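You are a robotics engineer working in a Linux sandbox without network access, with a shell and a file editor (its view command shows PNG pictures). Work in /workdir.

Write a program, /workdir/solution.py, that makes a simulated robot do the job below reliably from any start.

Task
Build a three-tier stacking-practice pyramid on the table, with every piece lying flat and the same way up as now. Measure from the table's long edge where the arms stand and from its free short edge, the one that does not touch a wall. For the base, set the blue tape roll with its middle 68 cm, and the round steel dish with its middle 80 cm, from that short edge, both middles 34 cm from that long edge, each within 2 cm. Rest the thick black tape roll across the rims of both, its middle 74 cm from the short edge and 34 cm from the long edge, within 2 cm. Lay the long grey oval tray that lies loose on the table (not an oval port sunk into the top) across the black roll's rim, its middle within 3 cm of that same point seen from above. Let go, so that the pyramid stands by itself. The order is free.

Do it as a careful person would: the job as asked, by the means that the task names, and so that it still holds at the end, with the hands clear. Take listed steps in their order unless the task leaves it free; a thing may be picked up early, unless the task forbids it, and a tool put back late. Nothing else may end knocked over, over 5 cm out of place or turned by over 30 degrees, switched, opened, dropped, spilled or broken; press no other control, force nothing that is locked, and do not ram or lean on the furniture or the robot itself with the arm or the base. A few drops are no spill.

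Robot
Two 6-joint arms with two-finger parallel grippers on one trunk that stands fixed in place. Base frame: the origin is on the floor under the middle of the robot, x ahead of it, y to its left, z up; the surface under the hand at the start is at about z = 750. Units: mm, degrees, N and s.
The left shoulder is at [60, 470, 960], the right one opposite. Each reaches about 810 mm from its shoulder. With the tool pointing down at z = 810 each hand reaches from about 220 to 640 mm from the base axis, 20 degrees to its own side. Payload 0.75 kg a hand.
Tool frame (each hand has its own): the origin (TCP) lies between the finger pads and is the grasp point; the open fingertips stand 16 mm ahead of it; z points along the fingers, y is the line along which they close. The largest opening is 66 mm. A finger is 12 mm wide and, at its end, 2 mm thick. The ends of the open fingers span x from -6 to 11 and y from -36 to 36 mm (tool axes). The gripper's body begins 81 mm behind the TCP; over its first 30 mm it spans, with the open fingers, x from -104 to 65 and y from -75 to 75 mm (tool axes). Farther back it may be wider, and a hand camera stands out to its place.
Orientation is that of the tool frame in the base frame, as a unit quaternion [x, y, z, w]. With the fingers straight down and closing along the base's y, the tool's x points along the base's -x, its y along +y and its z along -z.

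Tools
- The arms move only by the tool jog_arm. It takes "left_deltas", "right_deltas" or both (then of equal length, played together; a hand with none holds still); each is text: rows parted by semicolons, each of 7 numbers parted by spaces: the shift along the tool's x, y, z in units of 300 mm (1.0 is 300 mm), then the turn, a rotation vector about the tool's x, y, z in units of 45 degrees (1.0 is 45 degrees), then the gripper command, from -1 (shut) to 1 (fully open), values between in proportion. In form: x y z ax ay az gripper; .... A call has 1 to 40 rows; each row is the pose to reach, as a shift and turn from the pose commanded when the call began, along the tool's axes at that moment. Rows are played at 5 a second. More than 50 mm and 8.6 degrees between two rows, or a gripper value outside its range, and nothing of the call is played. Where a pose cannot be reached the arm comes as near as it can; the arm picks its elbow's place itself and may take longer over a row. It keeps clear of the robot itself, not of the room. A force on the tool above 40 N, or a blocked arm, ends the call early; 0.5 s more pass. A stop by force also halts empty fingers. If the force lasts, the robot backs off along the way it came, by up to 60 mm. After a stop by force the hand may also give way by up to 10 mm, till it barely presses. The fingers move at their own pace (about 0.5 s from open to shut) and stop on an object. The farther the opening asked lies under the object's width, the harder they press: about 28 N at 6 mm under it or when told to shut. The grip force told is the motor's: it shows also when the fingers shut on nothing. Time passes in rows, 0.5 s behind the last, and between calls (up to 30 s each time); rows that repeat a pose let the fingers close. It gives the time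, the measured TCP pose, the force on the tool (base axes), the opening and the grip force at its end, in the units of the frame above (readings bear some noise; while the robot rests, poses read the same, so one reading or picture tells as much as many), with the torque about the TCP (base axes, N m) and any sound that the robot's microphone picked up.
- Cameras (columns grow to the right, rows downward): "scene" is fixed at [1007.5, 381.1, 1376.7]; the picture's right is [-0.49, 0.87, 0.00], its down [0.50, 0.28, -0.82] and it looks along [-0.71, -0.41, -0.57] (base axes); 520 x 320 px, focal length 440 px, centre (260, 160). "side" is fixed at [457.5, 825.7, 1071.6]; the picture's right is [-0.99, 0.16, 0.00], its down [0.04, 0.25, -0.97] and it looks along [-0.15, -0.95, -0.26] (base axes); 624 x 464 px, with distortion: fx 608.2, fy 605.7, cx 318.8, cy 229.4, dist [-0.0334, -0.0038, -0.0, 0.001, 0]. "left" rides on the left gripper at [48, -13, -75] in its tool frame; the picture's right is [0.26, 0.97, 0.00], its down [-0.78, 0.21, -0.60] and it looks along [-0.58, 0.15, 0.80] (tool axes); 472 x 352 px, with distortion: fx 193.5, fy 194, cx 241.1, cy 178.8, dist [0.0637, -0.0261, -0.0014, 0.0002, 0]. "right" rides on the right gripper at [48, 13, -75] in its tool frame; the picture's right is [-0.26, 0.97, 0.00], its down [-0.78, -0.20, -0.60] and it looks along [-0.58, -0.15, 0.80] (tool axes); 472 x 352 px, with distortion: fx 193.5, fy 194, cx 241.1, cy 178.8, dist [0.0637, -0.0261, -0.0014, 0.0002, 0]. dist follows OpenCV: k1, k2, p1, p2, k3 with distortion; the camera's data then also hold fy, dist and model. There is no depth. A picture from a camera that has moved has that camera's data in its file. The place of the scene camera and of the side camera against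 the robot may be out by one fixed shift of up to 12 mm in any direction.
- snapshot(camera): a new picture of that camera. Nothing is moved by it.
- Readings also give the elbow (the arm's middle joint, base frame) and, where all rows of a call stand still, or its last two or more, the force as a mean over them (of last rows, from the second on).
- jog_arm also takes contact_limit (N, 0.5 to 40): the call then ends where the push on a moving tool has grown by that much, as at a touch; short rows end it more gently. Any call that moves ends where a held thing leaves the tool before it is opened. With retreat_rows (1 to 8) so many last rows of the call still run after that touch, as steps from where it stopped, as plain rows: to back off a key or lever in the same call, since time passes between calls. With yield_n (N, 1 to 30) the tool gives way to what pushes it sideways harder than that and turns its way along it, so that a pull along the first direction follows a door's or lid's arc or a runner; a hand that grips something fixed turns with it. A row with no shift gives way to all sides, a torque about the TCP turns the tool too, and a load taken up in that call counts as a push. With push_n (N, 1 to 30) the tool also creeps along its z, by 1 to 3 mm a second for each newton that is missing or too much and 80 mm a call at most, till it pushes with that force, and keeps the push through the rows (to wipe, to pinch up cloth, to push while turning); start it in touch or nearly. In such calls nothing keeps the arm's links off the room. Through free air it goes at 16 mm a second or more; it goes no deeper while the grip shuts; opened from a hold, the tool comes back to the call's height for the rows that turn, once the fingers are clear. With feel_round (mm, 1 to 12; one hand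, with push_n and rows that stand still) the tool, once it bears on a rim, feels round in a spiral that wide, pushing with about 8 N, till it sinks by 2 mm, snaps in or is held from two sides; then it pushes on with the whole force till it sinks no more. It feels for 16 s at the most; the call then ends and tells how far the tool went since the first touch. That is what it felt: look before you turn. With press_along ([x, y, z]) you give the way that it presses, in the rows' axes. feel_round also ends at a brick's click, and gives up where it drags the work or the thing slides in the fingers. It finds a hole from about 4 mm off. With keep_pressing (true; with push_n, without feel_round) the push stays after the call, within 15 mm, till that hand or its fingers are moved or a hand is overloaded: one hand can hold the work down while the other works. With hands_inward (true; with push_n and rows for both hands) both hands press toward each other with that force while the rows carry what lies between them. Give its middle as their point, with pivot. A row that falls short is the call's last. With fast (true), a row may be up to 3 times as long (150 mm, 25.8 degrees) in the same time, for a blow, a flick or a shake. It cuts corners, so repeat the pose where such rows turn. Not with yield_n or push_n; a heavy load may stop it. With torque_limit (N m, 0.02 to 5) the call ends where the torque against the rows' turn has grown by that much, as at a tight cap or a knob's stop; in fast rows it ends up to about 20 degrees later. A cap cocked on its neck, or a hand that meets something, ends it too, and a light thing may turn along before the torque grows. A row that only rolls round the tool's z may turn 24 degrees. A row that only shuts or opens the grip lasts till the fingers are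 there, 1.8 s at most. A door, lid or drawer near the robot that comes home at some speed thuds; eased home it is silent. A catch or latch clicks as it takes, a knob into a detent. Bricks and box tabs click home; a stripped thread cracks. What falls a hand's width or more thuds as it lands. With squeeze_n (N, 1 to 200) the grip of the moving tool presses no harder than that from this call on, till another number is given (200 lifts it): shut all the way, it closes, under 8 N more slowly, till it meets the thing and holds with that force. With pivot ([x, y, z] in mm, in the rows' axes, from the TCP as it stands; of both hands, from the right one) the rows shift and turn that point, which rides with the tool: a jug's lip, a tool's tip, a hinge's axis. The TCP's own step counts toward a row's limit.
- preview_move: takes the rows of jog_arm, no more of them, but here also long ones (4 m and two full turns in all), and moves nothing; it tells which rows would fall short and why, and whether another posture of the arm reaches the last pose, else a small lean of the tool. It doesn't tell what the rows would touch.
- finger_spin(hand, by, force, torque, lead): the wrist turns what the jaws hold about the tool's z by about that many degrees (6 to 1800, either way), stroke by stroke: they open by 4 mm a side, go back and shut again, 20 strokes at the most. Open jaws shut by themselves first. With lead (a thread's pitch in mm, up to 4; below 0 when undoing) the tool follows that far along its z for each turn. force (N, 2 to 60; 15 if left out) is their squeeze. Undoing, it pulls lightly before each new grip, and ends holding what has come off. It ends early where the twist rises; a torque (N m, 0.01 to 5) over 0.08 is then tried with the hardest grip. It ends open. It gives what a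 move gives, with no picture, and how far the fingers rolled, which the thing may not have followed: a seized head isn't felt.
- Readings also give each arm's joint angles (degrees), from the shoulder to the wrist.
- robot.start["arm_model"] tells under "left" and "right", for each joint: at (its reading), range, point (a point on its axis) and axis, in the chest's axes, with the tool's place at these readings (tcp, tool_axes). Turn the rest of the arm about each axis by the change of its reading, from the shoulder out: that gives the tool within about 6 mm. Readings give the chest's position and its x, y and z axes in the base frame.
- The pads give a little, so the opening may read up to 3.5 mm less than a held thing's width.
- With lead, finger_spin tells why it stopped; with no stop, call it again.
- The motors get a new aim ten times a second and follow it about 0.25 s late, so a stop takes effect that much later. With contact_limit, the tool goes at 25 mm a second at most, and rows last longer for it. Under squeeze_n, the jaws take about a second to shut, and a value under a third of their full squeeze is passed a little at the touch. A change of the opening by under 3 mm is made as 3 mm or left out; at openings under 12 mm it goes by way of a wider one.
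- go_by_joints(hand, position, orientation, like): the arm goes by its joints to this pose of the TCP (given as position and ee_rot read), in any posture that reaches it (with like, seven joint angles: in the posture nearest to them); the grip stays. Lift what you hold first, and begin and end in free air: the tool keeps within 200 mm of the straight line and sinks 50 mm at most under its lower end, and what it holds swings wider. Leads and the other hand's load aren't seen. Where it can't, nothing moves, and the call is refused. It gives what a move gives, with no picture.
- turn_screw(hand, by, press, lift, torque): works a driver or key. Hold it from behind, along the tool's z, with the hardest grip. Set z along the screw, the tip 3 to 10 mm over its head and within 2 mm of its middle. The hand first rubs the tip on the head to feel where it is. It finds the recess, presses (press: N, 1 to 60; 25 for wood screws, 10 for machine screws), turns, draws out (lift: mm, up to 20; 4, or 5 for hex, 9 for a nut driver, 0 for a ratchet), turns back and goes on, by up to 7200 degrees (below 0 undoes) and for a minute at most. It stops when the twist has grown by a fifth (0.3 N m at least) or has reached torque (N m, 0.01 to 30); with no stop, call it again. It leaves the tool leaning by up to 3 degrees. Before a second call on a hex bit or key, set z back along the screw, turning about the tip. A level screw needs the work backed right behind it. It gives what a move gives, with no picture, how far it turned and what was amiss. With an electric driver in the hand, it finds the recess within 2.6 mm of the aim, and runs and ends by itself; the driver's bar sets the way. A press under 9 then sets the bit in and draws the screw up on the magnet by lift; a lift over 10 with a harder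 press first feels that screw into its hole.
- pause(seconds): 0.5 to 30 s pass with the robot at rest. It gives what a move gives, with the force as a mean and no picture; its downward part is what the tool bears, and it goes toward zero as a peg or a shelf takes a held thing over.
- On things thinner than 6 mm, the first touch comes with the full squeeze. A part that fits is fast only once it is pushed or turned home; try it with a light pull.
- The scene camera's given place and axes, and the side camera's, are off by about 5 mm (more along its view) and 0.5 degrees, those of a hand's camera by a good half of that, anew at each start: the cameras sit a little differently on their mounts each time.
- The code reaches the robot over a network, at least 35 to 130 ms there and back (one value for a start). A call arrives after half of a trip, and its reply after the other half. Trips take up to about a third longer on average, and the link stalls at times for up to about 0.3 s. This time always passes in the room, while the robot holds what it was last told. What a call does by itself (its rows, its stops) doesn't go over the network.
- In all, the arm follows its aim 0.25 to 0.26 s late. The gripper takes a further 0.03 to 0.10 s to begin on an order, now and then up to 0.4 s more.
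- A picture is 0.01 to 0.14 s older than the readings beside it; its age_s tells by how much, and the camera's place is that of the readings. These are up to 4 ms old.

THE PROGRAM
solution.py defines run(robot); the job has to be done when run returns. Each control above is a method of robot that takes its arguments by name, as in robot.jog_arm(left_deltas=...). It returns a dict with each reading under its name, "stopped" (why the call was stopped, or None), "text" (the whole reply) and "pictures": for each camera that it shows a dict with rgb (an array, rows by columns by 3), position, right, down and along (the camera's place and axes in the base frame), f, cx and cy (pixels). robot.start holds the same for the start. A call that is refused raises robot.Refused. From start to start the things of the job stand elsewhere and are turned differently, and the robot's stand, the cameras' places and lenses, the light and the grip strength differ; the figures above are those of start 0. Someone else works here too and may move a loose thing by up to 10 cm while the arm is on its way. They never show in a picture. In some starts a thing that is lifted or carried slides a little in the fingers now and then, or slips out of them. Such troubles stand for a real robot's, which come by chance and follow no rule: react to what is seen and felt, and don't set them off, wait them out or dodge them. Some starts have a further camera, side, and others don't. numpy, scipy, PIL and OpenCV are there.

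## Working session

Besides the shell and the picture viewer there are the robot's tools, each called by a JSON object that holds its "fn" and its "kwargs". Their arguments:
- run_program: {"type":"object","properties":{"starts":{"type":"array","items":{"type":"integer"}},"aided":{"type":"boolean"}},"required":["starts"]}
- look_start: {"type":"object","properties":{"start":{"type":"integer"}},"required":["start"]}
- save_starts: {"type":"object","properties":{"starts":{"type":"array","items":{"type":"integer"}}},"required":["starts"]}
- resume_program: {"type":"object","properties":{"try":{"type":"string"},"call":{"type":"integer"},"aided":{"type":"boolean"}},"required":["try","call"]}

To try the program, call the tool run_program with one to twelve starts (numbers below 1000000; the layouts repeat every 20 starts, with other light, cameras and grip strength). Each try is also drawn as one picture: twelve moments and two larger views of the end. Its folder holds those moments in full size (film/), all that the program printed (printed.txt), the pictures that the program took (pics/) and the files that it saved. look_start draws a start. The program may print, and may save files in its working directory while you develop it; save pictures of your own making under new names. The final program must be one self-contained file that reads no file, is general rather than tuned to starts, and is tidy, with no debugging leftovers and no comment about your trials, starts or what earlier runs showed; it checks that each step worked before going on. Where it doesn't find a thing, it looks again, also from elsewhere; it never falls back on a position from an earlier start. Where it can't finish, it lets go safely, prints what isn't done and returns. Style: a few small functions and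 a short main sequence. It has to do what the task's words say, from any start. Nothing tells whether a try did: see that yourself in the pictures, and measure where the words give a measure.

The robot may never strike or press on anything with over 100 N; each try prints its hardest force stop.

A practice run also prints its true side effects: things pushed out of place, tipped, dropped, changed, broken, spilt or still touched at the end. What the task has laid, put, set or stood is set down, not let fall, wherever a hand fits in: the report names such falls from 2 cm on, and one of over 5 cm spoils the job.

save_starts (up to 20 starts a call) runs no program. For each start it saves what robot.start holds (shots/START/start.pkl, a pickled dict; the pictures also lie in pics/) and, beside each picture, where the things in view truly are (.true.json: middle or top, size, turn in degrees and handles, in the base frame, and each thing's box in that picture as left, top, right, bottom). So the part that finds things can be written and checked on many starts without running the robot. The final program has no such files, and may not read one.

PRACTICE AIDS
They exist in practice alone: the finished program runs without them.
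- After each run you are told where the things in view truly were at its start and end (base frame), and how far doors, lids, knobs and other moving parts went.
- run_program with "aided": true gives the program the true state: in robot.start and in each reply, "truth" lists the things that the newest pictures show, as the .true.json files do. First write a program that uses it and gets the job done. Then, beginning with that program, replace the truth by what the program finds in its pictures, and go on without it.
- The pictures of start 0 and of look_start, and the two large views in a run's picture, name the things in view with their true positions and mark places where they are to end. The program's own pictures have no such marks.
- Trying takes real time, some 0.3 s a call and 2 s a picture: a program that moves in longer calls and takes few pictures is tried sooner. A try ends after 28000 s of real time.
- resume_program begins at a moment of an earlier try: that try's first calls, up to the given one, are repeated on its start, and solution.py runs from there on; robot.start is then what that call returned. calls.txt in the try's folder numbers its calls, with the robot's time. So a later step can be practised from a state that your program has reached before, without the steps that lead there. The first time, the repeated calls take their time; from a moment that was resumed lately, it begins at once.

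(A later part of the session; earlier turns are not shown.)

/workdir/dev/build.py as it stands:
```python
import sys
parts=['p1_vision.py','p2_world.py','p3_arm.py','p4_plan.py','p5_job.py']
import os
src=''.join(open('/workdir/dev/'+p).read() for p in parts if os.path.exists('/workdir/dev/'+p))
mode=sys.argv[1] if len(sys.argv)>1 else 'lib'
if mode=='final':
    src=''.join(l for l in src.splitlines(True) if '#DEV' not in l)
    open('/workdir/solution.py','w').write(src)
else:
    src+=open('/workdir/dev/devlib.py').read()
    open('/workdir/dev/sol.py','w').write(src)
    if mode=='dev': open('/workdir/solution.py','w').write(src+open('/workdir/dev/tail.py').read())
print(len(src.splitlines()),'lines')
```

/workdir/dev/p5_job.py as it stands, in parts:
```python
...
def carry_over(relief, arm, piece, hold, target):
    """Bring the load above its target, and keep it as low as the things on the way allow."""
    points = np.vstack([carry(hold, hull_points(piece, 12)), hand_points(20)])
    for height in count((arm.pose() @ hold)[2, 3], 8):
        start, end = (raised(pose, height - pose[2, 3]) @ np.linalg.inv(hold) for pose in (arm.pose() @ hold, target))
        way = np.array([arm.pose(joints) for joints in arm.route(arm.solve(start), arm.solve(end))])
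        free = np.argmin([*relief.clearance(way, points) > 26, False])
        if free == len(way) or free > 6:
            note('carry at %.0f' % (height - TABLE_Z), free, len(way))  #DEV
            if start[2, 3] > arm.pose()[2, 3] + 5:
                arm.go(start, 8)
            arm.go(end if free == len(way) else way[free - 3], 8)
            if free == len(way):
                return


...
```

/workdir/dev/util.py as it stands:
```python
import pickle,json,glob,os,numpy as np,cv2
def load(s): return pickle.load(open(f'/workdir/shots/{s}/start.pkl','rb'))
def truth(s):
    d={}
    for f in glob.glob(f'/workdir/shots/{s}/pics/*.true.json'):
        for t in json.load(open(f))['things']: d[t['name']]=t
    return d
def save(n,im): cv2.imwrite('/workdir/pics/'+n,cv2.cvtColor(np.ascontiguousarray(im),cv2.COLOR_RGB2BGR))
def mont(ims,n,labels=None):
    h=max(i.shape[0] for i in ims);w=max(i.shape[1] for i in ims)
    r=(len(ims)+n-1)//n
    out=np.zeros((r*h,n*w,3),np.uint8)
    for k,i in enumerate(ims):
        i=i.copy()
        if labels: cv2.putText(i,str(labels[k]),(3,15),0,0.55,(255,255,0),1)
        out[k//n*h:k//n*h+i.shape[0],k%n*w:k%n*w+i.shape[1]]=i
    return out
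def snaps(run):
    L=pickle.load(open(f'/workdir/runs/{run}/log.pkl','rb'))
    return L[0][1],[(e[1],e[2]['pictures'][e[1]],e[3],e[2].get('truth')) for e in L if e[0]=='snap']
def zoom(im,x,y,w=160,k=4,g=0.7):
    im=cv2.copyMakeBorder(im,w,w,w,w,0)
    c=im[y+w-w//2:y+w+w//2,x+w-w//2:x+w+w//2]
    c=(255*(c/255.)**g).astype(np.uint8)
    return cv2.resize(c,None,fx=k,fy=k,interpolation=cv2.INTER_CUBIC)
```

```bash
cd /workdir/dev && sed -i 's/np.argmin(\[\*relief.clearance(way, points) > 26, False\])/np.append(relief.clearance(way, points) > 26, False).argmin()/' p5_job.py && python build.py dev; export OMP_NUM_THREADS=1; python t_plan.py; (python t_plan.py 1 | grep -v "^left\|^right\|^\[\|^ \[" &  python t_plan.py 2 | grep -v "^left\|^right\|^\[\|^ \[" ; wait)
```

```text
1091 lines
0 steps 4 time 0.7 blue  left c12 t0 | steel right c4 t14 | black left c36 t20 | oval  right c52 t30
1 steps 4 time 0.9 blue  left c0 t0 | steel right c4 t14 | black left c7 t0 | oval  right c55 t30
2 steps 4 time 0.6 blue  left c16 t0 | steel right c30 t14 | black left c38 t20 | oval  left c60 t30
3 steps 4 time 0.8 blue  left c12 t0 | steel right c4 t14 | black left c36 t20 | oval  left c45 t20
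4 steps 4 time 0.8 blue  left c12 t0 | steel right c4 t14 | black left c37 t20 | oval  right c52 t30
5 steps 4 time 0.7 blue  left c4 t0 | steel right c13 t14 | black left c17 t0 | oval  right c71 t30
6 steps 4 time 0.7 blue  left c12 t0 | steel right c8 t14 | black left c37 t20 | oval  left c59 t11
7 steps 5 time 1.7 blue  left c24 t0 | steel right c2 t14 | steel left c47 t14 | black left c43 t20 | oval  left c113 t40
8 steps 4 time 0.8 blue  left c13 t0 | steel right c4 t14 | black left c36 t20 | oval  right c51 t30
9 steps 4 time 0.8 blue  left c15 t0 | steel right c30 t14 | black left c37 t20 | oval  right c92 t40
10 steps 4 time 0.7 blue  left c16 t0 | steel right c31 t14 | black left c38 t20 | oval  left c52 t30
11 steps 4 time 0.7 blue  left c51 t30 | steel right c5 t14 | black right c44 t20 | oval  right c52 t30
12 steps 4 time 0.8 blue  left c12 t0 | steel right c4 t14 | black left c36 t0 | oval  right c52 t30
13 steps 4 time 0.8 blue  left c12 t0 | steel right c4 t14 | black left c36 t0 | oval  right c51 t30
14 steps 4 time 0.9 blue  left c0 t0 | steel right c15 t14 | black left c1 t0 | oval  left c47 t11
15 steps 4 time 0.8 blue  left c3 t0 | steel right c2 t14 | black left c18 t0 | oval  right c35 t4
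16 steps 4 time 0.7 blue  left c12 t0 | steel right c4 t14 | black left c37 t20 | oval  right c51 t30
17 steps 4 time 0.7 blue  left c50 t30 | steel right c5 t14 | black right c44 t20 | oval  right c52 t30
18 steps 4 time 0.9 blue  left c0 t0 | steel right c15 t14 | black left c1 t0 | oval  right c76 t40
19 steps 4 time 0.7 blue  left c12 t0 | steel right c4 t14 | black left c37 t20 | oval  right c51 t30
left 0 [46.5 13.5 76.7  7.3 96.7 46.8] [509.7]
left 0 [ 47.6  23.6  64.8  -0.   91.7 -42.5] [541.]
left 0 [44.8 14.3 79.3 -5.8 78.2 35.6] [502.1]
left 40 [42.5  7.9 84.5  6.8 95.1 42.6] [486.4]
left 40 [ 44.1  17.3  74.5  -0.   88.3 -45.9] [516.]
left 40 [40.8  9.  86.8 -5.2 75.7 31.7] [478.9]
left 220 [ 17.   -9.4 105.    2.9  94.1  16.9] [414.3]
left 220 [ 22.1  -2.1 100.2  -0.   81.9 -67.9] [432.4]
left 220 [ 15.4  -7.2 106.5  -1.   70.8   5.6] [408.3]
right 0 [46.4 13.4 76.8  7.3 96.7 46.8] [509.4]
right 0 [ 47.5  23.5  64.9  -0.   91.6 -42.5] [540.6]
right 0 [44.8 14.3 79.4 -5.8 78.2 35.5] [501.8]
right 40 [42.5  7.8 84.5  6.8 95.  42.6] [486.1]
right 40 [ 44.1  17.2  74.6  -0.   88.3 -46. ] [515.6]
right 40 [40.8  9.  86.9 -5.2 75.7 31.6] [478.6]
right 220 [ 16.9  -9.4 105.    2.9  94.1  16.9] [414.2]
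right 220 [ 22.1  -2.1 100.2  -0.   81.9 -68. ] [432.1]
right 220 [ 15.3  -7.3 106.6  -1.   70.8   5.5] [408.1]
[ 12.2  -5.1  92.7   2.2 102.2  12.4] [459.1]
[-12.5 -17.8 111.1  -8.5  81.4  58.3] [390.1]
[-24.7  -8.9 103.2 -14.4  89.7 105.8] [421.1]
[-26.3  -5.9 121.4 -22.5  71.3 112.2] [346.7]
[ 21.8 -11.9  99.8   3.8 101.4  22.2] [433.6]
[ -4.7 -28.5 119.5  -9.1  84.9  65.7] [354.8]
[-21.1 -20.5 114.1 -14.1  91.3 109.1] [377.7]
[-23.  -17.6 133.  -22.   72.6 115.1] [294.7]
[  3.    5.2  80.4   0.5 104.5   3. ] [498.9]
[-18.6  -4.4  97.7  -7.9  80.6  52.2] [441.6]
[-27.7   5.5  86.4 -14.6  91.3 102.3] [480.]
[-29.1   7.5 104.9 -22.5  73.2 108.5] [414.4]
[[-175.  175.]
 [-104.   70.]
 [   2.  178.]
 [-175.  175.]
 [-105.  126.]
 [-175.  175.]]
0 steps 4 time 0.8 blue  left c12 t0 | steel right c4 t14 | black left c36 t20 | oval  right c50 t30
1 steps 4 time 0.9 blue  left c0 t0 | steel right c4 t14 | black left c7 t0 | oval  right c55 t30
2 steps 4 time 0.6 blue  left c16 t0 | steel right c30 t14 | black left c38 t20 | oval  left c60 t30
3 steps 4 time 0.7 blue  left c12 t0 | steel right c4 t14 | black left c36 t20 | oval  left c45 t20
4 steps 4 time 0.8 blue  left c12 t0 | steel right c4 t14 | black left c37 t20 | oval  right c53 t30
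5 steps 4 time 0.7 blue  left c4 t0 | steel right c13 t14 | black left c17 t0 | oval  right c71 t30
6 steps 4 time 0.8 blue  left c12 t0 | steel right c8 t14 | black left c37 t20 | oval  left c45 t20
7 steps 5 time 1.6 blue  left c24 t0 | steel right c2 t14 | steel left c45 t14 | black left c43 t20 | oval  left c113 t40
8 steps 4 time 0.8 blue  left c13 t0 | steel right c4 t14 | black left c36 t20 | oval  right c51 t30
9 steps 4 time 0.7 blue  left c15 t0 | steel right c30 t14 | black left c37 t20 | oval  right c93 t40
10 steps 4 time 0.7 blue  left c15 t0 | steel right c31 t14 | black left c38 t20 | oval  left c52 t30
11 steps 4 time 0.7 blue  left c51 t30 | steel right c5 t14 | black right c44 t20 | oval  right c52 t30
12 steps 4 time 0.9 blue  left c12 t0 | steel right c4 t14 | black left c36 t0 | oval  right c52 t30
13 steps 4 time 0.8 blue  left c12 t0 | steel right c4 t14 | black left c36 t0 | oval  right c51 t30
14 steps 5 time 1.1 steel right c15 t14 | black left c0 t0 | blue  left c0 t0 | black left c2 t0 | oval  left c47 t11
15 steps 4 time 0.8 blue  left c3 t0 | steel right c2 t14 | black left c18 t0 | oval  right c35 t4
16 steps 4 time 0.7 blue  left c12 t0 | steel right c4 t14 | black left c37 t20 | oval  right c51 t30
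17 steps 4 time 0.6 blue  left c50 t30 | steel right c5 t14 | black right c44 t20 | oval  right c52 t30
18 steps 4 time 0.9 blue  left c0 t0 | steel right c15 t14 | black left c1 t0 | oval  right c76 t40
19 steps 4 time 0.7 blue  left c12 t0 | steel right c4 t14 | black left c37 t20 | oval  right c52 t20
0 steps 4 time 0.8 blue  left c12 t0 | steel right c4 t14 | black left c36 t20 | oval  right c52 t30
1 steps 5 time 1.3 blue  left c0 t0 | black right c2 t0 | steel right c4 t14 | black left c6 t0 | oval  right c55 t30
2 steps 4 time 0.6 blue  left c16 t0 | steel right c32 t14 | black left c38 t20 | oval  left c60 t30
3 steps 4 time 0.8 blue  left c12 t0 | steel right c4 t14 | black left c36 t20 | oval  left c45 t20
4 steps 4 time 0.8 blue  left c13 t0 | steel right c4 t14 | black left c37 t20 | oval  right c52 t30
5 steps 4 time 0.8 blue  left c4 t0 | steel right c13 t14 | black left c17 t0 | oval  right c71 t30
6 steps 4 time 0.7 blue  left c13 t0 | steel right c8 t14 | black left c37 t20 | oval  left c59 t11
7 steps 5 time 1.6 blue  left c24 t0 | steel right c2 t14 | steel left c48 t14 | black left c43 t20 | oval  left c113 t40
8 steps 4 time 0.8 blue  left c13 t0 | steel right c4 t14 | black left c36 t20 | oval  right c51 t30
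9 steps 4 time 0.7 blue  left c15 t0 | steel right c30 t14 | black left c37 t20 | oval  right c92 t40
10 steps 4 time 0.7 blue  left c16 t0 | steel right c30 t14 | black left c38 t20 | oval  left c52 t30
11 steps 4 time 0.7 blue  left c51 t30 | steel right c5 t14 | black right c44 t20 | oval  right c52 t30
12 steps 4 time 0.8 blue  left c12 t0 | steel right c4 t14 | black left c37 t0 | oval  right c52 t30
13 steps 4 time 0.9 blue  left c12 t0 | steel right c4 t14 | black left c36 t20 | oval  right c51 t30
14 steps 4 time 0.8 blue  left c0 t0 | steel right c15 t14 | black left c1 t0 | oval  left c47 t11
15 steps 4 time 0.9 blue  left c3 t0 | steel right c2 t14 | black left c18 t0 | oval  right c34 t20
16 steps 4 time 0.8 blue  left c12 t0 | steel right c4 t14 | black left c37 t20 | oval  right c51 t30
17 steps 4 time 0.7 blue  left c50 t30 | steel right c5 t14 | black right c44 t20 | oval  right c52 t30
18 steps 5 time 1.2 blue  left c0 t0 | black left c1 t0 | steel right c15 t14 | black left c2 t0 | oval  right c76 t40
19 steps 4 time 0.7 blue  left c12 t0 | steel right c4 t14 | black left c37 t20 | oval  right c51 t30
```

{"fn": "run_program", "kwargs": {"starts": [15,16,17,18,19,27,29], "aided": true}}

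```text
start 15: the program ran to its end; ended at 186 s after 128 calls; force stops 0; side effects: none; picture: runs/009_start15/film.png
truly, at the start (base frame, mm): masking tape middle [322.0, 216.0, 762.0], turned 2.0 degrees; left table side top [500.0, 10.0, 750.0], turned -90.0 degrees; steel parts dish middle [413.0, -109.0, 762.0], turned 101.0 degrees; duct tape middle [259.0, 13.0, 774.0], turned 75.0 degrees; left cable port cover middle [267.0, -267.0, 761.0], turned -90.0 degrees; screw practice block middle [439.0, 350.0, 767.0], turned -90.0 degrees
truly, at the end (base frame, mm): masking tape middle [442.0, 72.0, 762.0], turned 2.0 degrees; left table side top [500.0, 10.0, 750.0], turned -90.0 degrees; steel parts dish middle [441.0, -45.0, 762.0], turned 102.0 degrees; duct tape middle [441.0, 8.0, 799.0], turned 74.0 degrees; left cable port cover middle [439.0, 12.0, 834.0], turned -46.0 degrees; screw practice block middle [439.0, 350.0, 767.0], turned -90.0 degrees; right wing nut middle [300.0, 570.0, 771.0], turned -90.0 degrees; steel stud plate middle [300.0, 600.0, 762.0], turned -90.0 degrees; left wing nut middle [300.0, 630.0, 771.0], turned -90.0 degrees; battery tester slider middle [475.0, 653.0, 778.0], slid to -0.0 (shut 0.0, open 16.0); battery tester middle [500.0, 620.0, 765.0], turned -90.0 degrees; double-a battery middle [608.0, 572.0, 757.0], turned 8.0 degrees
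truly, parts that move: big cross-head screw turns from 0 (shut) to 1080 (open) degrees: 1080 at the start, 1080 to 1080 on the way, 1080 at the end; battery tester slider slides from 0 (shut) to 16 (open) mm: -0 at the start, -0 to -0 on the way, -0 at the end; test box switch turns from -9 (shut) to 9 (open) degrees: -9 at the start, -9 to -9 on the way, -9 at the end; slotted screw turns from 0 (shut) to 1080 (open) degrees: 1080 at the start, 1080 to 1080 on the way, 1080 at the end; small cross-head screw turns from 0 (shut) to 1080 (open) degrees: 1080 at the start, 1080 to 1080 on the way, 1080 at the end
Looking again: the blue tape roll is not where it was.
The pyramid stands.
calls 128 cpu 11

start 16: the program ran to its end; ended at 238 s after 156 calls; force stops 0; side effects: none; picture: runs/009_start16/film.png
truly, at the start (base frame, mm): masking tape middle [370.0, 249.0, 762.0], turned -90.0 degrees; left table side top [550.0, 10.0, 750.0], turned -90.0 degrees; steel parts dish middle [449.0, -60.0, 762.0], turned -102.0 degrees; duct tape middle [257.0, 86.0, 774.0], turned -143.0 degrees; left cable port cover middle [222.0, -155.0, 761.0], turned -90.0 degrees; slotted screw middle [520.0, 359.0, 787.0], turned to 1080.0 degrees (shut 0.0, open 1080.0); screw practice block middle [520.0, 409.0, 767.0], turned -90.0 degrees; right wing nut middle [350.0, 570.0, 771.0], turned -90.0 degrees
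truly, at the end (base frame, mm): masking tape middle [493.0, 74.0, 762.0], turned -63.0 degrees; left table side top [550.0, 10.0, 750.0], turned -90.0 degrees; steel parts dish middle [492.0, -49.0, 762.0], turned -100.0 degrees; duct tape middle [492.0, 16.0, 799.0], turned -107.0 degrees; left cable port cover middle [491.0, 7.0, 834.0], turned -154.0 degrees; slotted screw middle [520.0, 359.0, 787.0], turned to 1080.0 degrees (shut 0.0, open 1080.0); big cross-head screw middle [520.0, 459.0, 788.0], turned to 1080.0 degrees (shut 0.0, open 1080.0); screw practice block middle [520.0, 409.0, 767.0], turned -90.0 degrees; steel stud plate middle [350.0, 600.0, 762.0], turned -90.0 degrees; battery tester slider middle [525.0, 652.0, 778.0], slid to -0.0 (shut 0.0, open 16.0); battery tester middle [550.0, 620.0, 765.0], turned -90.0 degrees
truly, parts that move: slotted screw turns from 0 (shut) to 1080 (open) degrees: 1080 at the start, 1080 to 1080 on the way, 1080 at the end; big cross-head screw turns from 0 (shut) to 1080 (open) degrees: 1080 at the start, 1080 to 1080 on the way, 1080 at the end; battery tester slider slides from 0 (shut) to 16 (open) mm: -0 at the start, -0 to -0 on the way, -0 at the end; test box switch turns from -9 (shut) to 9 (open) degrees: -9 at the start, -9 to -9 on the way, -9 at the end; small cross-head screw turns from 0 (shut) to 1080 (open) degrees: 1080 at the start, 1080 to 1080 on the way, 1080 at the end
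Looking again: the left arm was stopped in row 4 (left hand): the held thing left the tool; the commanded pose is now the measured one.
Looking again: the left arm was stopped in row 4 (left hand): the held thing left the tool; the commanded pose is now the measured one.
The pyramid stands.
calls 156 cpu 12

start 17: the program ran to its end; ended at 180 s after 121 calls; force stops 0; side effects: none; picture: runs/009_start17/film.png
truly, at the start (base frame, mm): masking tape middle [373.0, 154.0, 762.0], turned -13.0 degrees; left table side top [600.0, -40.0, 750.0], turned -90.0 degrees; steel parts dish middle [425.0, -250.0, 762.0], turned -90.0 degrees; duct tape middle [368.0, -106.0, 774.0], turned -116.0 degrees; left cable port cover middle [230.0, -268.0, 761.0], turned -90.0 degrees; slotted screw middle [515.0, 250.0, 787.0], turned to 1080.0 degrees (shut 0.0, open 1080.0); small cross-head screw middle [515.0, 300.0, 787.0], turned to 1080.0 degrees (shut 0.0, open 1080.0); screw practice block middle [515.0, 300.0, 767.0], turned -90.0 degrees; big cross-head screw middle [515.0, 350.0, 788.0], turned to 1080.0 degrees (shut 0.0, open 1080.0)
truly, at the end (base frame, mm): masking tape middle [537.0, 19.0, 762.0], turned -12.0 degrees; left table side top [600.0, -40.0, 750.0], turned -90.0 degrees; steel parts dish middle [540.0, -97.0, 762.0], turned -88.0 degrees; duct tape middle [539.0, -39.0, 799.0], turned -117.0 degrees; left cable port cover middle [543.0, -42.0, 834.0], turned -152.0 degrees; big cross-head screw middle [515.0, 350.0, 788.0], turned to 1080.0 degrees (shut 0.0, open 1080.0); small cross-head screw middle [515.0, 300.0, 787.0], turned to 1080.0 degrees (shut 0.0, open 1080.0); steel stud plate middle [400.0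, 550.0, 762.0], turned -90.0 degrees; slotted screw middle [515.0, 250.0, 787.0], turned to 1080.0 degrees (shut 0.0, open 1080.0); screw practice block middle [515.0, 300.0, 767.0], turned -90.0 degrees; battery tester slider middle [575.0, 602.0, 778.0], slid to -0.0 (shut 0.0, open 16.0)
truly, parts that move: slotted screw turns from 0 (shut) to 1080 (open) degrees: 1080 at the start, 1080 to 1080 on the way, 1080 at the end; small cross-head screw turns from 0 (shut) to 1080 (open) degrees: 1080 at the start, 1080 to 1080 on the way, 1080 at the end; big cross-head screw turns from 0 (shut) to 1080 (open) degrees: 1080 at the start, 1080 to 1080 on the way, 1080 at the end; battery tester slider slides from 0 (shut) to 16 (open) mm: -0 at the start, -0 to -0 on the way, -0 at the end
The pyramid stands.
calls 121 cpu 10

start 18: the program ran to its end; ended at 198 s after 136 calls; force stops 0; side effects: none; picture: runs/009_start18/film.png
truly, at the start (base frame, mm): masking tape middle [276.0, 260.0, 762.0], turned -92.0 degrees; left table side top [500.0, 110.0, 750.0], turned -90.0 degrees; steel parts dish middle [391.0, -81.0, 762.0], turned 84.0 degrees; duct tape middle [279.0, 65.0, 774.0], turned 99.0 degrees; left cable port cover middle [246.0, -203.0, 761.0], turned -90.0 degrees; big cross-head screw middle [470.0, 437.0, 788.0], turned to 1080.0 degrees (shut 0.0, open 1080.0); screw practice block middle [470.0, 387.0, 767.0], turned -90.0 degrees
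truly, at the end (base frame, mm): masking tape middle [444.0, 172.0, 762.0], turned -94.0 degrees; left table side top [500.0, 110.0, 750.0], turned -90.0 degrees; steel parts dish middle [451.0, 49.0, 762.0], turned 72.0 degrees; duct tape middle [442.0, 111.0, 799.0], turned 80.0 degrees; left cable port cover middle [448.0, 108.0, 834.0], turned -139.0 degrees; screw practice block middle [470.0, 387.0, 767.0], turned -90.0 degrees; big cross-head screwdriver middle [395.0, -675.0, 760.0], turned -72.0 degrees; left tray link middle [658.0, -557.0, 851.0], turned to 120.0 degrees (shut 0.0, open 120.0); mains tester screwdriver middle [464.0, -669.0, 756.0], turned -61.0 degrees; toolbox latch middle [541.0, -689.0, 810.0], turned to 160.0 degrees (shut 0.0, open 160.0); steel stud plate middle [300.0, 700.0, 762.0], turned -90.0 degrees
truly, parts that move: big cross-head screw turns from 0 (shut) to 1080 (open) degrees: 1080 at the start, 1080 to 1080 on the way, 1080 at the end; left tray link turns from 0 (shut) to 120 (open) degrees: 120 at the start, 120 to 120 on the way, 120 at the end; toolbox latch turns from 0 (shut) to 160 (open) degrees: 160 at the start, 160 to 160 on the way, 160 at the end; battery tester slider slides from 0 (shut) to 16 (open) mm: -0 at the start, -0 to -0 on the way, -0 at the end; slotted screw turns from 0 (shut) to 1080 (open) degrees: 1080 at the start, 1080 to 1080 on the way, 1080 at the end; test box switch turns from -9 (shut) to 9 (open) degrees: -9 at the start, -9 to -9 on the way, -9 at the end; small cross-head screw turns from 0 (shut) to 1080 (open) degrees: 1080 at the start, 1080 to 1080 on the way, 1080 at the end; tester flag label turns from 0 (shut) to 170 (open) degrees: 4 at the start, 4 to 4 on the way,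 4 at the end
Looking again: the left arm was stopped in row 7 (left hand): the held thing left the tool; the commanded pose is now the measured one.
The pyramid stands.
calls 136 cpu 12

start 19: the program ran to its end; ended at 194 s after 126 calls; force stops 0; side effects: none; picture: runs/009_start19/film.png
truly, at the start (base frame, mm): masking tape middle [287.0, 190.0, 762.0], turned 97.0 degrees; left table side top [550.0, 10.0, 750.0], turned -90.0 degrees; steel parts dish middle [517.0, -182.0, 762.0], turned -176.0 degrees; duct tape middle [296.0, -61.0, 774.0], turned 16.0 degrees; left cable port cover middle [291.0, -319.0, 761.0], turned -90.0 degrees; slotted screw middle [520.0, 221.0, 787.0], turned to 1080.0 degrees (shut 0.0, open 1080.0); small cross-head screw middle [520.0, 271.0, 787.0], turned to 1080.0 degrees (shut 0.0, open 1080.0); screw practice block middle [520.0, 271.0, 767.0], turned -90.0 degrees; big cross-head screw middle [520.0, 321.0, 788.0], turned to 1080.0 degrees (shut 0.0, open 1080.0)
truly, at the end (base frame, mm): masking tape middle [494.0, 67.0, 762.0], turned 97.0 degrees; left table side top [550.0, 10.0, 750.0], turned -90.0 degrees; steel parts dish middle [492.0, -50.0, 762.0], turned -177.0 degrees; duct tape middle [493.0, 9.0, 799.0], turned 19.0 degrees; left cable port cover middle [489.0, 7.0, 834.0], turned -106.0 degrees; big cross-head screw middle [520.0, 321.0, 788.0], turned to 1080.0 degrees (shut 0.0, open 1080.0); small cross-head screw middle [520.0, 271.0, 787.0], turned to 1080.0 degrees (shut 0.0, open 1080.0); screw practice block middle [520.0, 271.0, 767.0], turned -90.0 degrees; steel stud plate middle [350.0, 600.0, 762.0], turned -90.0 degrees; slotted screw middle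 [520.0, 221.0, 787.0], turned to 1080.0 degrees (shut 0.0, open 1080.0); battery tester slider middle [525.0, 652.0, 778.0], slid to -0.0 (shut 0.0, open 16.0); battery tester middle [550.0, 620.0, 765.0], turned -90.0 degrees
truly, parts that move: slotted screw turns from 0 (shut) to 1080 (open) degrees: 1080 at the start, 1080 to 1080 on the way, 1080 at the end; small cross-head screw turns from 0 (shut) to 1080 (open) degrees: 1080 at the start, 1080 to 1080 on the way, 1080 at the end; big cross-head screw turns from 0 (shut) to 1080 (open) degrees: 1080 at the start, 1080 to 1080 on the way, 1080 at the end; battery tester slider slides from 0 (shut) to 16 (open) mm: -0 at the start, -0 to -0 on the way, -0 at the end
The pyramid stands.
calls 126 cpu 11

start 27: the program ran to its end; ended at 249 s after 161 calls; force stops 0; side effects: none; picture: runs/009_start27/film.png
truly, at the start (base frame, mm): masking tape middle [480.0, 93.0, 762.0], turned -13.0 degrees; left table side top [650.0, 110.0, 750.0], turned -90.0 degrees; steel parts dish middle [530.0, -178.0, 762.0], turned -90.0 degrees; duct tape middle [314.0, 57.0, 774.0], turned 11.0 degrees; left cable port cover middle [303.0, -189.0, 761.0], turned -90.0 degrees; screw practice block middle [620.0, 372.0, 767.0], turned -90.0 degrees; big cross-head screw middle [620.0, 422.0, 788.0], turned to 1080.0 degrees (shut 0.0, open 1080.0)
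truly, at the end (base frame, mm): masking tape middle [594.0, 174.0, 762.0], turned -12.0 degrees; left table side top [650.0, 110.0, 750.0], turned -90.0 degrees; steel parts dish middle [597.0, 54.0, 762.0], turned -44.0 degrees; duct tape middle [592.0, 116.0, 799.0], turned 11.0 degrees; left cable port cover middle [588.0, 117.0, 834.0], turned -49.0 degrees; big cross-head screw middle [620.0, 422.0, 788.0], turned to 1080.0 degrees (shut 0.0, open 1080.0); screw practice block middle [620.0, 372.0, 767.0], turned -90.0 degrees; right wing nut middle [450.0, 670.0, 771.0], turned -90.0 degrees
truly, parts that move: big cross-head screw turns from 0 (shut) to 1080 (open) degrees: 1080 at the start, 1080 to 1080 on the way, 1080 at the end; slotted screw turns from 0 (shut) to 1080 (open) degrees: 1080 at the start, 1080 to 1080 on the way, 1080 at the end; small cross-head screw turns from 0 (shut) to 1080 (open) degrees: 1080 at the start, 1080 to 1080 on the way, 1080 at the end
Looking again: the blue tape roll is not where it was.
The pyramid stands.
calls 161 cpu 14

start 29: the program ran to its end; ended at 195 s after 124 calls; force stops 0; side effects: none; picture: runs/009_start29/film.png
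truly, at the start (base frame, mm): masking tape middle [267.0, 324.0, 762.0], turned 177.0 degrees; left table side top [600.0, 60.0, 750.0], turned -90.0 degrees; steel parts dish middle [384.0, -150.0, 762.0], turned -90.0 degrees; duct tape middle [330.0, 63.0, 774.0], turned -13.0 degrees; left cable port cover middle [256.0, -229.0, 761.0], turned -90.0 degrees; screw practice block middle [474.0, 400.0, 767.0], turned -90.0 degrees; big cross-head screw middle [474.0, 450.0, 788.0], turned to 1080.0 degrees (shut 0.0, open 1080.0)
truly, at the end (base frame, mm): masking tape middle [542.0, 124.0, 762.0], turned -152.0 degrees; left table side top [600.0, 60.0, 750.0], turned -90.0 degrees; steel parts dish middle [546.0, 3.0, 762.0], turned -105.0 degrees; duct tape middle [542.0, 62.0, 799.0], turned -13.0 degrees; left cable port cover middle [545.0, 63.0, 834.0], turned -134.0 degrees; big cross-head screw middle [474.0, 450.0, 788.0], turned to 1080.0 degrees (shut 0.0, open 1080.0); screw practice block middle [474.0, 400.0, 767.0], turned -90.0 degrees; right wing nut middle [400.0, 620.0, 771.0], turned -90.0 degrees; steel stud plate middle [400.0, 650.0, 762.0], turned -90.0 degrees
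truly, parts that move: big cross-head screw turns from 0 (shut) to 1080 (open) degrees: 1080 at the start, 1080 to 1080 on the way, 1080 at the end; battery tester slider slides from 0 (shut) to 16 (open) mm: -0 at the start, -0 to -0 on the way, -0 at the end; slotted screw turns from 0 (shut) to 1080 (open) degrees: 1080 at the start, 1080 to 1080 on the way, 1080 at the end; small cross-head screw turns from 0 (shut) to 1080 (open) degrees: 1080 at the start, 1080 to 1080 on the way, 1080 at the end
The pyramid stands.
calls 124 cpu 10
```

```bash
cd /workdir/runs && cut -c1-200 009_start18/notes.txt | sed -n '22,140p'
```

```text
[31]   go left [298.5 299.3 819.3] err [0.3 1.3 0.5] 0.4 F [0.2, -1.0, 7.2] r299 lead [ 0.2  1.   0.3  0.2 -0.2  0.1]
[34]   go left [298.7 299.3 772.2] err [ 0.7 -0.2  1.9] 0.4 F [2.8, -0.6, 5.5] r294 lead [ 0.1  1.   0.7  0.7 -0.2 -0.5]
[35] at grasp [-0.6  0.  -2. ] [-0.2  0.3  0.2]
[36] shut 17.4 [-0.4  0.  -1.4] [-0.2  0.1  0.1] [-0.6, 0.4, 7.5]
[37]   go left [299.1 299.2 815.6] err [ 2.3 -2.3  0.1] 0.3 F [1.5, -1.3, -12.4] r299 lead [-0.1 -1.   0.2  0.5  0.2 -0.6]
[38] load 1.01 75 [1.3 0.2 0.1] [-1.7 -0.6  0.5] tilt 2.1 17.4 d[-2 -1  0]
[38] carry at 42 10 10
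[39]   go left [465.1 209.9 816.4] err [-0.3 -2.1  0.8] 0.8 F [-16.0, 9.2, 1.4] r490 lead [-0.3  1.  -0.3 -0.1  0.2  0. ]
[41] load 0.97 77 [-1.5  1.1 -1.1] [ 1.8  2.5 -0.5] tilt 2.8 17.2 d[-3 -2 -1]
[42]   go left [465.6 210.4 773. ] err [ 2.1 -2.2  2.5] 0.5 F [3.8, -2.0, 7.5] r476 lead [-0.5  0.9  1.1  0.5 -0.2 -0.3]
[43]   go left [465.6 210.4 773. ] err [ 1.7 -1.2  2. ] 0.5 F [14.3, -9.4, -2.0] r476 lead [-0.5 -0.9  1.3  0.3 -0.2 -0.3]
[45]   go left [465.6 209.8 823.9] err [ 0.4 -3.7 -3.7] 0.5 F [0.6, -0.5, -9.6] r479 lead [-0.3 -1.6 -0.1  0.2  0.2 -0.1]
[46]   go left [461.3 206.7 930. ] err [-0.8 -1.4  1.3] 0.1 F [1.2, -0.3, -8.9] r502 lead [-0.1 -1.  -0.3  0.2  0.2 -0.2]
[48]   go left [ 340.  390. 1070.] err [-2.6  0.1  4.5] 1.3 F [13.2, -2.7, 3.9] r414 lead [-0.1 -1.   0.3  0.1  0.2 -0.1]
[49] state oval  [-197 -313  -73] t0 d[-3  0  0] | black [-165  -46  -26] t1 d[-3 -1 -1] | steel [ -52 -132    1] t1 d[-4 -1  0] | blue  [1 0 0] t0 d[-3 -2  1]
[49] plan steel dish right cost 16 tilt 14 at [  4.  -49.1] turn -15 r [428.  550.5] to [439.6  52.9 750. ]
[50]   go right [ 368.6 -162.2  930. ] err [-1.9 -0.4 -4.8] 1.1 F [-9.6, -10.1, 0.3] r429 lead [ 0.1  1.  -0.3  0.5 -0.2  0.1]
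[52]   go right [ 377.3 -136.8  816.6] err [ 1.6 -0.5 -0.4] 0.3 F [2.9, 2.3, 6.0] r423 lead [ 0.1  1.   0.5  0.9 -0.2 -0.2]
[55]   go right [ 380.  -127.4  774.8] err [ 1.9 -1.3  2. ] 0.5 F [-9.1, -9.9, 5.9] r429 lead [ 0.2  1.  -0.3  1.7 -0.3 -1. ]
[56]   go right [ 380.  -127.4  774.8] err [-0.4  1.1 -1.5] 0.3 F [-2.2, -2.5, 4.6] r429 lead [ 0.1  0.8  0.4  1.5 -0.1 -0.6]
[57] at grasp [0.8 0.4 1. ] [-0.1 -0.  -0.3]
[58] shut 3.7 [0.1 0.9 1.3] [-0.3 -0.   0. ] [-3.1, -4.5, 7.5]
[59]   go right [ 380.2 -126.4  815.7] err [ 0.3 -2.8 -4.5] 1.2 F [0.7, 1.4, -9.0] r432 lead [-0.1 -1.5 -0.4  1.   0.2  0. ]
[60] load 1.00 48 [-2.7 -3.8 -7.5] [-8.9 -0.1  2. ] tilt 10.5 2.2 d[-3 -1  0]
[60] carry at 54 7 7
[61]   go right [ 380.5 -128.9  834.8] err [ 0.6 -3.4 -0.7] 1.2 F [-0.5, -0.2, -10.2] r435 lead [-0.1 -1.3 -0.8  1.2  0.4  0.1]
[62]   go right [420.7   7.5 826.3] err [ 2.9 -2.  -4.3] 1.4 F [-12.9, -17.0, 2.6] r523 lead [ 0.1  1.  -0.3  1.3 -0.6  0.1]
[64] load 0.94 45 [-0.5  0.6 -0.3] [0.4 1.6 0.3] tilt 0.6 2.2 d[-3 -1  0]
[65]   go right [420.3   7.5 771. ] err [ 4.7 -1.9  2.9] 1.1 F [4.0, 3.6, 5.9] r521 lead [ 0.4  1.3  0.4  0.8 -0.2  0.5]
[66]   go right [420.3   7.5 771. ] err [ 2.  -1.4  1.7] 0.5 F [6.1, 4.2, 6.6] r521 lead [ 0.5  1.5  0.2  1.4  0.4 -0.1]
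[67]   go right [420.3   7.5 771. ] err [-0.1  0.6  1.6] 0.4 F [-7.5, -14.0, 7.0] r521 lead [ 0.4  1.7 -0.3  1.6  0.3 -0.7]
[69]   go right [409.1  -5.1 811.2] err [ 1.1 -2.   0.6] 1.4 F [11.6, 15.2, -6.9] r505 lead [-0.1 -1.   0.4  1.2 -0.1 -0.7]
[70]   go right [381.7 -47.3 930. ] err [ 0.  -2.1  1.8] 1.2 F [12.0, 14.5, -2.0] r480 lead [-0.4 -1.   0.3  1.5  0.2 -0.8]
[72]   go right [ 340. -390. 1070.] err [-3.1  3.4  8.4] 2.0 F [12.3, 3.1, 5.1] r414 lead [-0.1 -1.   0.3  0.1  0.2 -0.1]
[73] state oval  [-196 -313  -73] t0 d[-2  0  0] | black [-164  -46  -26] t1 d[-3 -1 -1] | blue  [1 0 0] t0 d[-3 -2  0] | steel [0 0 1] t0 d[-4 -1  0]
[73] plan black tape roll left cost 1 tilt 0 at [14.6 45.9] turn -0 r [428.5 505.3] to [439.2 112.5 775. ]
[74]   go left [292.7 111.6 930. ] err [-0.2  1.4 -3.4] 0.9 F [-8.2, 13.5, -2.4] r461 lead [ 0.1  1.  -0.3 -0.1 -0.2  0.1]
[76]   go left [291.5 111.3 841.1] err [-0.4 -0.3 -1.3] 0.5 F [0.6, 1.0, 4.9] r436 lead [-0.1  1.   0.3  0.3 -0.2 -0.1]
[79]   go left [290.6 111.5 783.2] err [ 1.5 -0.3  1.3] 0.4 F [1.7, -3.0, 5.9] r428 lead [ 0.1  1.   0.4  0.  -0.2  0.4]
[80] at grasp [-1.7  0.3 -0.6] [0.4 0.1 0.2]
[81] shut 19.2 [-1.1  0.2 -0.2] [0.4 0.  0.3] [1.6, -2.3, 9.2]
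[82]   go left [291.9 111.4 825.5] err [ 1.4  2.7 -3.8] 0.6 F [3.3, -5.5, -11.4] r432 lead [ 0.2 -1.5 -0.4  0.1  0.2  0.3]
[83] load 0.98 50 [ 1.6 -0.1  0. ] [-1.9 -0.6  0.6] tilt 1.2 19.2 d[-3 -2  0]
[83] carry at 54 8 8
[84]   go left [293.1 113.6 838.2] err [ 0.5  3.5 -1.5] 0.5 F [-0.1, -0.1, -12.3] r436 lead [ 0.2 -1.5 -0.7  0.   0.   0.5]
[85] STOPPED stopped in row 7 (left hand): the held thing left the tool; the commanded pose is now the measured one [6.0, -6.2, 1.0]
[87]   go left [420.4 137.3 898.8] err [-1.1  0.3 -2.5] 0.7 F [-0.2, 0.9, -7.7] r514 lead [-0.  -1.4 -0.1  0.2  0.2 -0.2]
[88]   go left [420.2 136.4 936.3] err [ 0.7 -1.  -0.8] 0.3 F [0.9, -1.6, -7.8] r528 lead [ 0.1 -1.7 -0.   0.1  0.2  0.1]
[90]   go left [ 340.  390. 1070.] err [-3.6  1.2  3. ] 1.8 F [12.9, -2.7, 4.3] r414 lead [-0.1 -1.   0.3  0.1  1.  -0.1]
[91] new body black tape roll [351.4  78.5 771.4] tilt 14.2 ASKEW score 0.84 least 0.65 sur 3
[91] new body steel dish [447.2  50.5 750. ] tilt 0.1 flat score 0.66 least 0.72 sur 2
[91] state oval  [-196 -313  -73] t0 d[-2  0  0] | blue  [1 1 0] t0 d[-3 -1  0] | steel [ 8 -1  0] t0 d[-2  0 -1] | black [-88 -33  -4] t14 d[-7  1  9]
[91] plan black tape roll left cost 1 tilt 0 at [-45.9 -14.6] turn -0 r [441.7 507. ] to [439.2 111.8 775. ]
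[92]   go left [267.1  69.9 930. ] err [ 5.3  1.5 -5.9] 1.6 F [-5.6, 13.5, 0.4] r450 lead [ 0.1  1.  -0.3 -0.1 -0.2  0.1]
[94]   go left [290.3  65.4 842.2] err [-0.4 -0.  -0.5] 0.7 F [0.4, -2.5, 6.5] r436 lead [-0.2  1.   0.1  0.4 -0.2 -1.2]
[97]   go left [303.5  61.1 786.3] err [-0.3  2.1 -1. ] 0.5 F [-6.6, 11.6, 5.2] r441 lead [-0.2  1.  -0.7  0.4 -0.2 -1.3]
[98] at grasp [1.9 0.1 1.2] [-0.5  0.1  0.1]
[99] shut 19.4 [0.4 0.4 1.2] [-0.3  0.2 -0.1] [-7.9, 12.8, 4.0]
[100]   go left [303.8  61.8 827.5] err [-1.3  3.2 -5.3] 0.9 F [2.8, -4.2, -12.0] r446 lead [-0.1 -1.5 -0.9  0.2  0.1 -1. ]
[101] load 0.93 78 [1.2 0.2 0. ] [-0.   0.6 -0. ] tilt 12.2 19.4 d[-2 -2  0]
[101] carry at 57 5 5
[102]   go left [303.   65.  830.4] err [ 0.5  1.  -1.4] 0.3 F [0.9, -0.4, -13.1] r446 lead [-0.  -1.6 -1.   0.2  0.1 -1. ]
[103]   go left [394.1  93.1 839.6] err [-2.7  0.9 -1.9] 0.4 F [-14.0, 14.7, -1.6] r509 lead [-0.1  1.  -0.3  0.1  0.2 -0.1]
[105] load 0.91 78 [ 1.1 -0.5 -1.2] [-0.7 -0.6 -0.2] tilt 1.1 19.4 d[-1 -2 -1]
[106]   go left [393.4  93.  806.3] err [ 1.1 -2.   0.9] 0.4 F [-12.9, 12.7, 3.5] r507 lead [ 0.1  0.7  0.4 -0.2 -0.6  0.5]
[108]   go left [394.3  90.4 867.2] err [ 0.8 -1.2 -1.6] 0.2 F [0.5, 0.2, -8.7] r519 lead [ 0.  -1.5  0.2  0.2  0.2  0. ]
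[109]   go left [395.1  88.1 930. ] err [ 1.7 -0.8  3.1] 0.5 F [1.0, -0.2, -7.8] r538 lead [ 0.2 -1.4 -0.3 -0.   0.2  0.2]
[111]   go left [ 340.  390. 1070.] err [-0.3  1.8  4.2] 1.2 F [13.8, -2.3, 4.8] r414 lead [-0.1 -1.   0.3  0.1 -0.  -0.1]
[112] state oval  [-197 -314  -73] t0 d[-3 -1  0] | blue  [0 0 0] t0 d[-4 -2  1] | steel [ 7 -3  0] t0 d[-4 -2  0] | black [-2 -2 -1] t0 d[-4 -3  0]
[112] plan oval tray right cost 78 tilt 40 at [ 4.5 26.2] turn -45 r [261.  559.8] to [440.  112.8 823. ]
[113]   go right [ 280.7 -336.6  930. ] err [-0.1 -0.3 -4. ] 1.1 F [1.6, 0.7, 7.3] r262 lead [-0.1 -0.1  0.3  0.1 -0.2 -0.1]
[115]   go right [ 271.5 -232.   806.9] err [-0.4  0.9 -4.9] 1.2 F [4.4, 0.1, 6.3] r248 lead [ 0.1  1.   0.7  0.1 -0.2 -0.1]
[118]   go right [ 269.1 -205.6  775.6] err [ 1.9 -0.4  0.9] 0.2 F [-6.6, -6.0, 7.2] r261 lead [ 0.3  1.   0.   0.1 -0.2 -0.1]
[119] at grasp [-0.3 -1.9 -1.4] [-0.2  0.3 -0.1]
[120] shut 2.6 [-1.5 -3.3 -1.1] [0.  0.2 0.9] [-6.8, -5.9, 10.2]
[121]   go right [ 272.4 -205.3  819.1] err [0.5 1.9 2.6] 1.7 F [9.3, 5.1, -10.3] r262 lead [ 0.  -1.   0.3 -0.1  0.4  0.1]
[122] load 0.96 49 [ 0.9  2.2 -3.7] [ 2.9 -2.7  2.2] tilt 4.5 2.8 d[-7 -2 -3]
[122] carry at 71 8 16
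[123]   go right [ 273.2 -203.4  852.6] err [-1.6  0.2 -1.6] 0.3 F [-0.3, 0.8, -9.8] r265 lead [-0.3 -1.  -0.7 -0.1  1.   0.1]
[124]   go right [ 352.1 -127.1  838.7] err [-2.1 -2.1 -4.7] 0.6 F [-8.8, -8.4, 4.3] r381 lead [ 0.1  1.  -0.3 -0.1  0.   0.1]
[124] carry at 135 12 12
[125]   go right [ 350.  -129.2  914.7] err [-0.2  1.2 -1. ] 0.2 F [-1.2, 0.2, -9.4] r398 lead [-0.1 -1.  -0.4 -0.1  0.2  0.1]
[126]   go right [456.4  88.2 914.5] err [ 2.5 -1.9 -3.2] 0.9 F [-13.1, -20.0, 0.2] r559 lead [ 0.1  1.  -0.3 -0.1 -0.2  0.1]
[128] load 0.97 56 [-2.9  2.2 -7.1] [ 4.8 -0.4  0.7] tilt 5.3 1.3 d[-7  1 -6]
[129]   go right [454.4  85.3 854.6] err [0.  2.9 0.5] 0.4 F [3.2, 5.3, 5.3] r544 lead [-0.2  0.6  0.3  0.1 -0.2  0.2]
[130]   go right [454.4  85.3 854.6] err [ 0.4 -0.1 -2.2] 0.6 F [12.4, 17.1, -3.6] r544 lead [-0.2 -1.2  0.2  0.5  0.2 -0.8]
[132]   go right [436.   60.1 881.1] err [ 0.3 -1.1 -3.8] 0.4 F [15.2, 19.4, -3.5] r517 lead [-0.1 -1.   0.3  0.6 -0.3 -0.8]
[133]   go right [407.9  18.6 930. ] err [-0.3  0.4  2.6] 0.6 F [11.7, 14.8, -4.2] r477 lead [-0.2 -1.   0.3  0.7  0.8 -0.7]
[135]   go right [ 340. -390. 1070.] err [-4.3 -1.4 -0.4] 2.5 F [12.7, 2.6, 3.2] r414 lead [-0.1 -1.   0.3  0.1  0.2 -0.1]
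[136] state blue  [0 0 0] t0 d[-4 -2  1] | steel [ 8 -2  1] t0 d[-3 -1  0] | black [-2 -1  0] t1 d[-3 -2  0] | oval  [ 5 -4 -1] t0 d[-3 -2  0]
```

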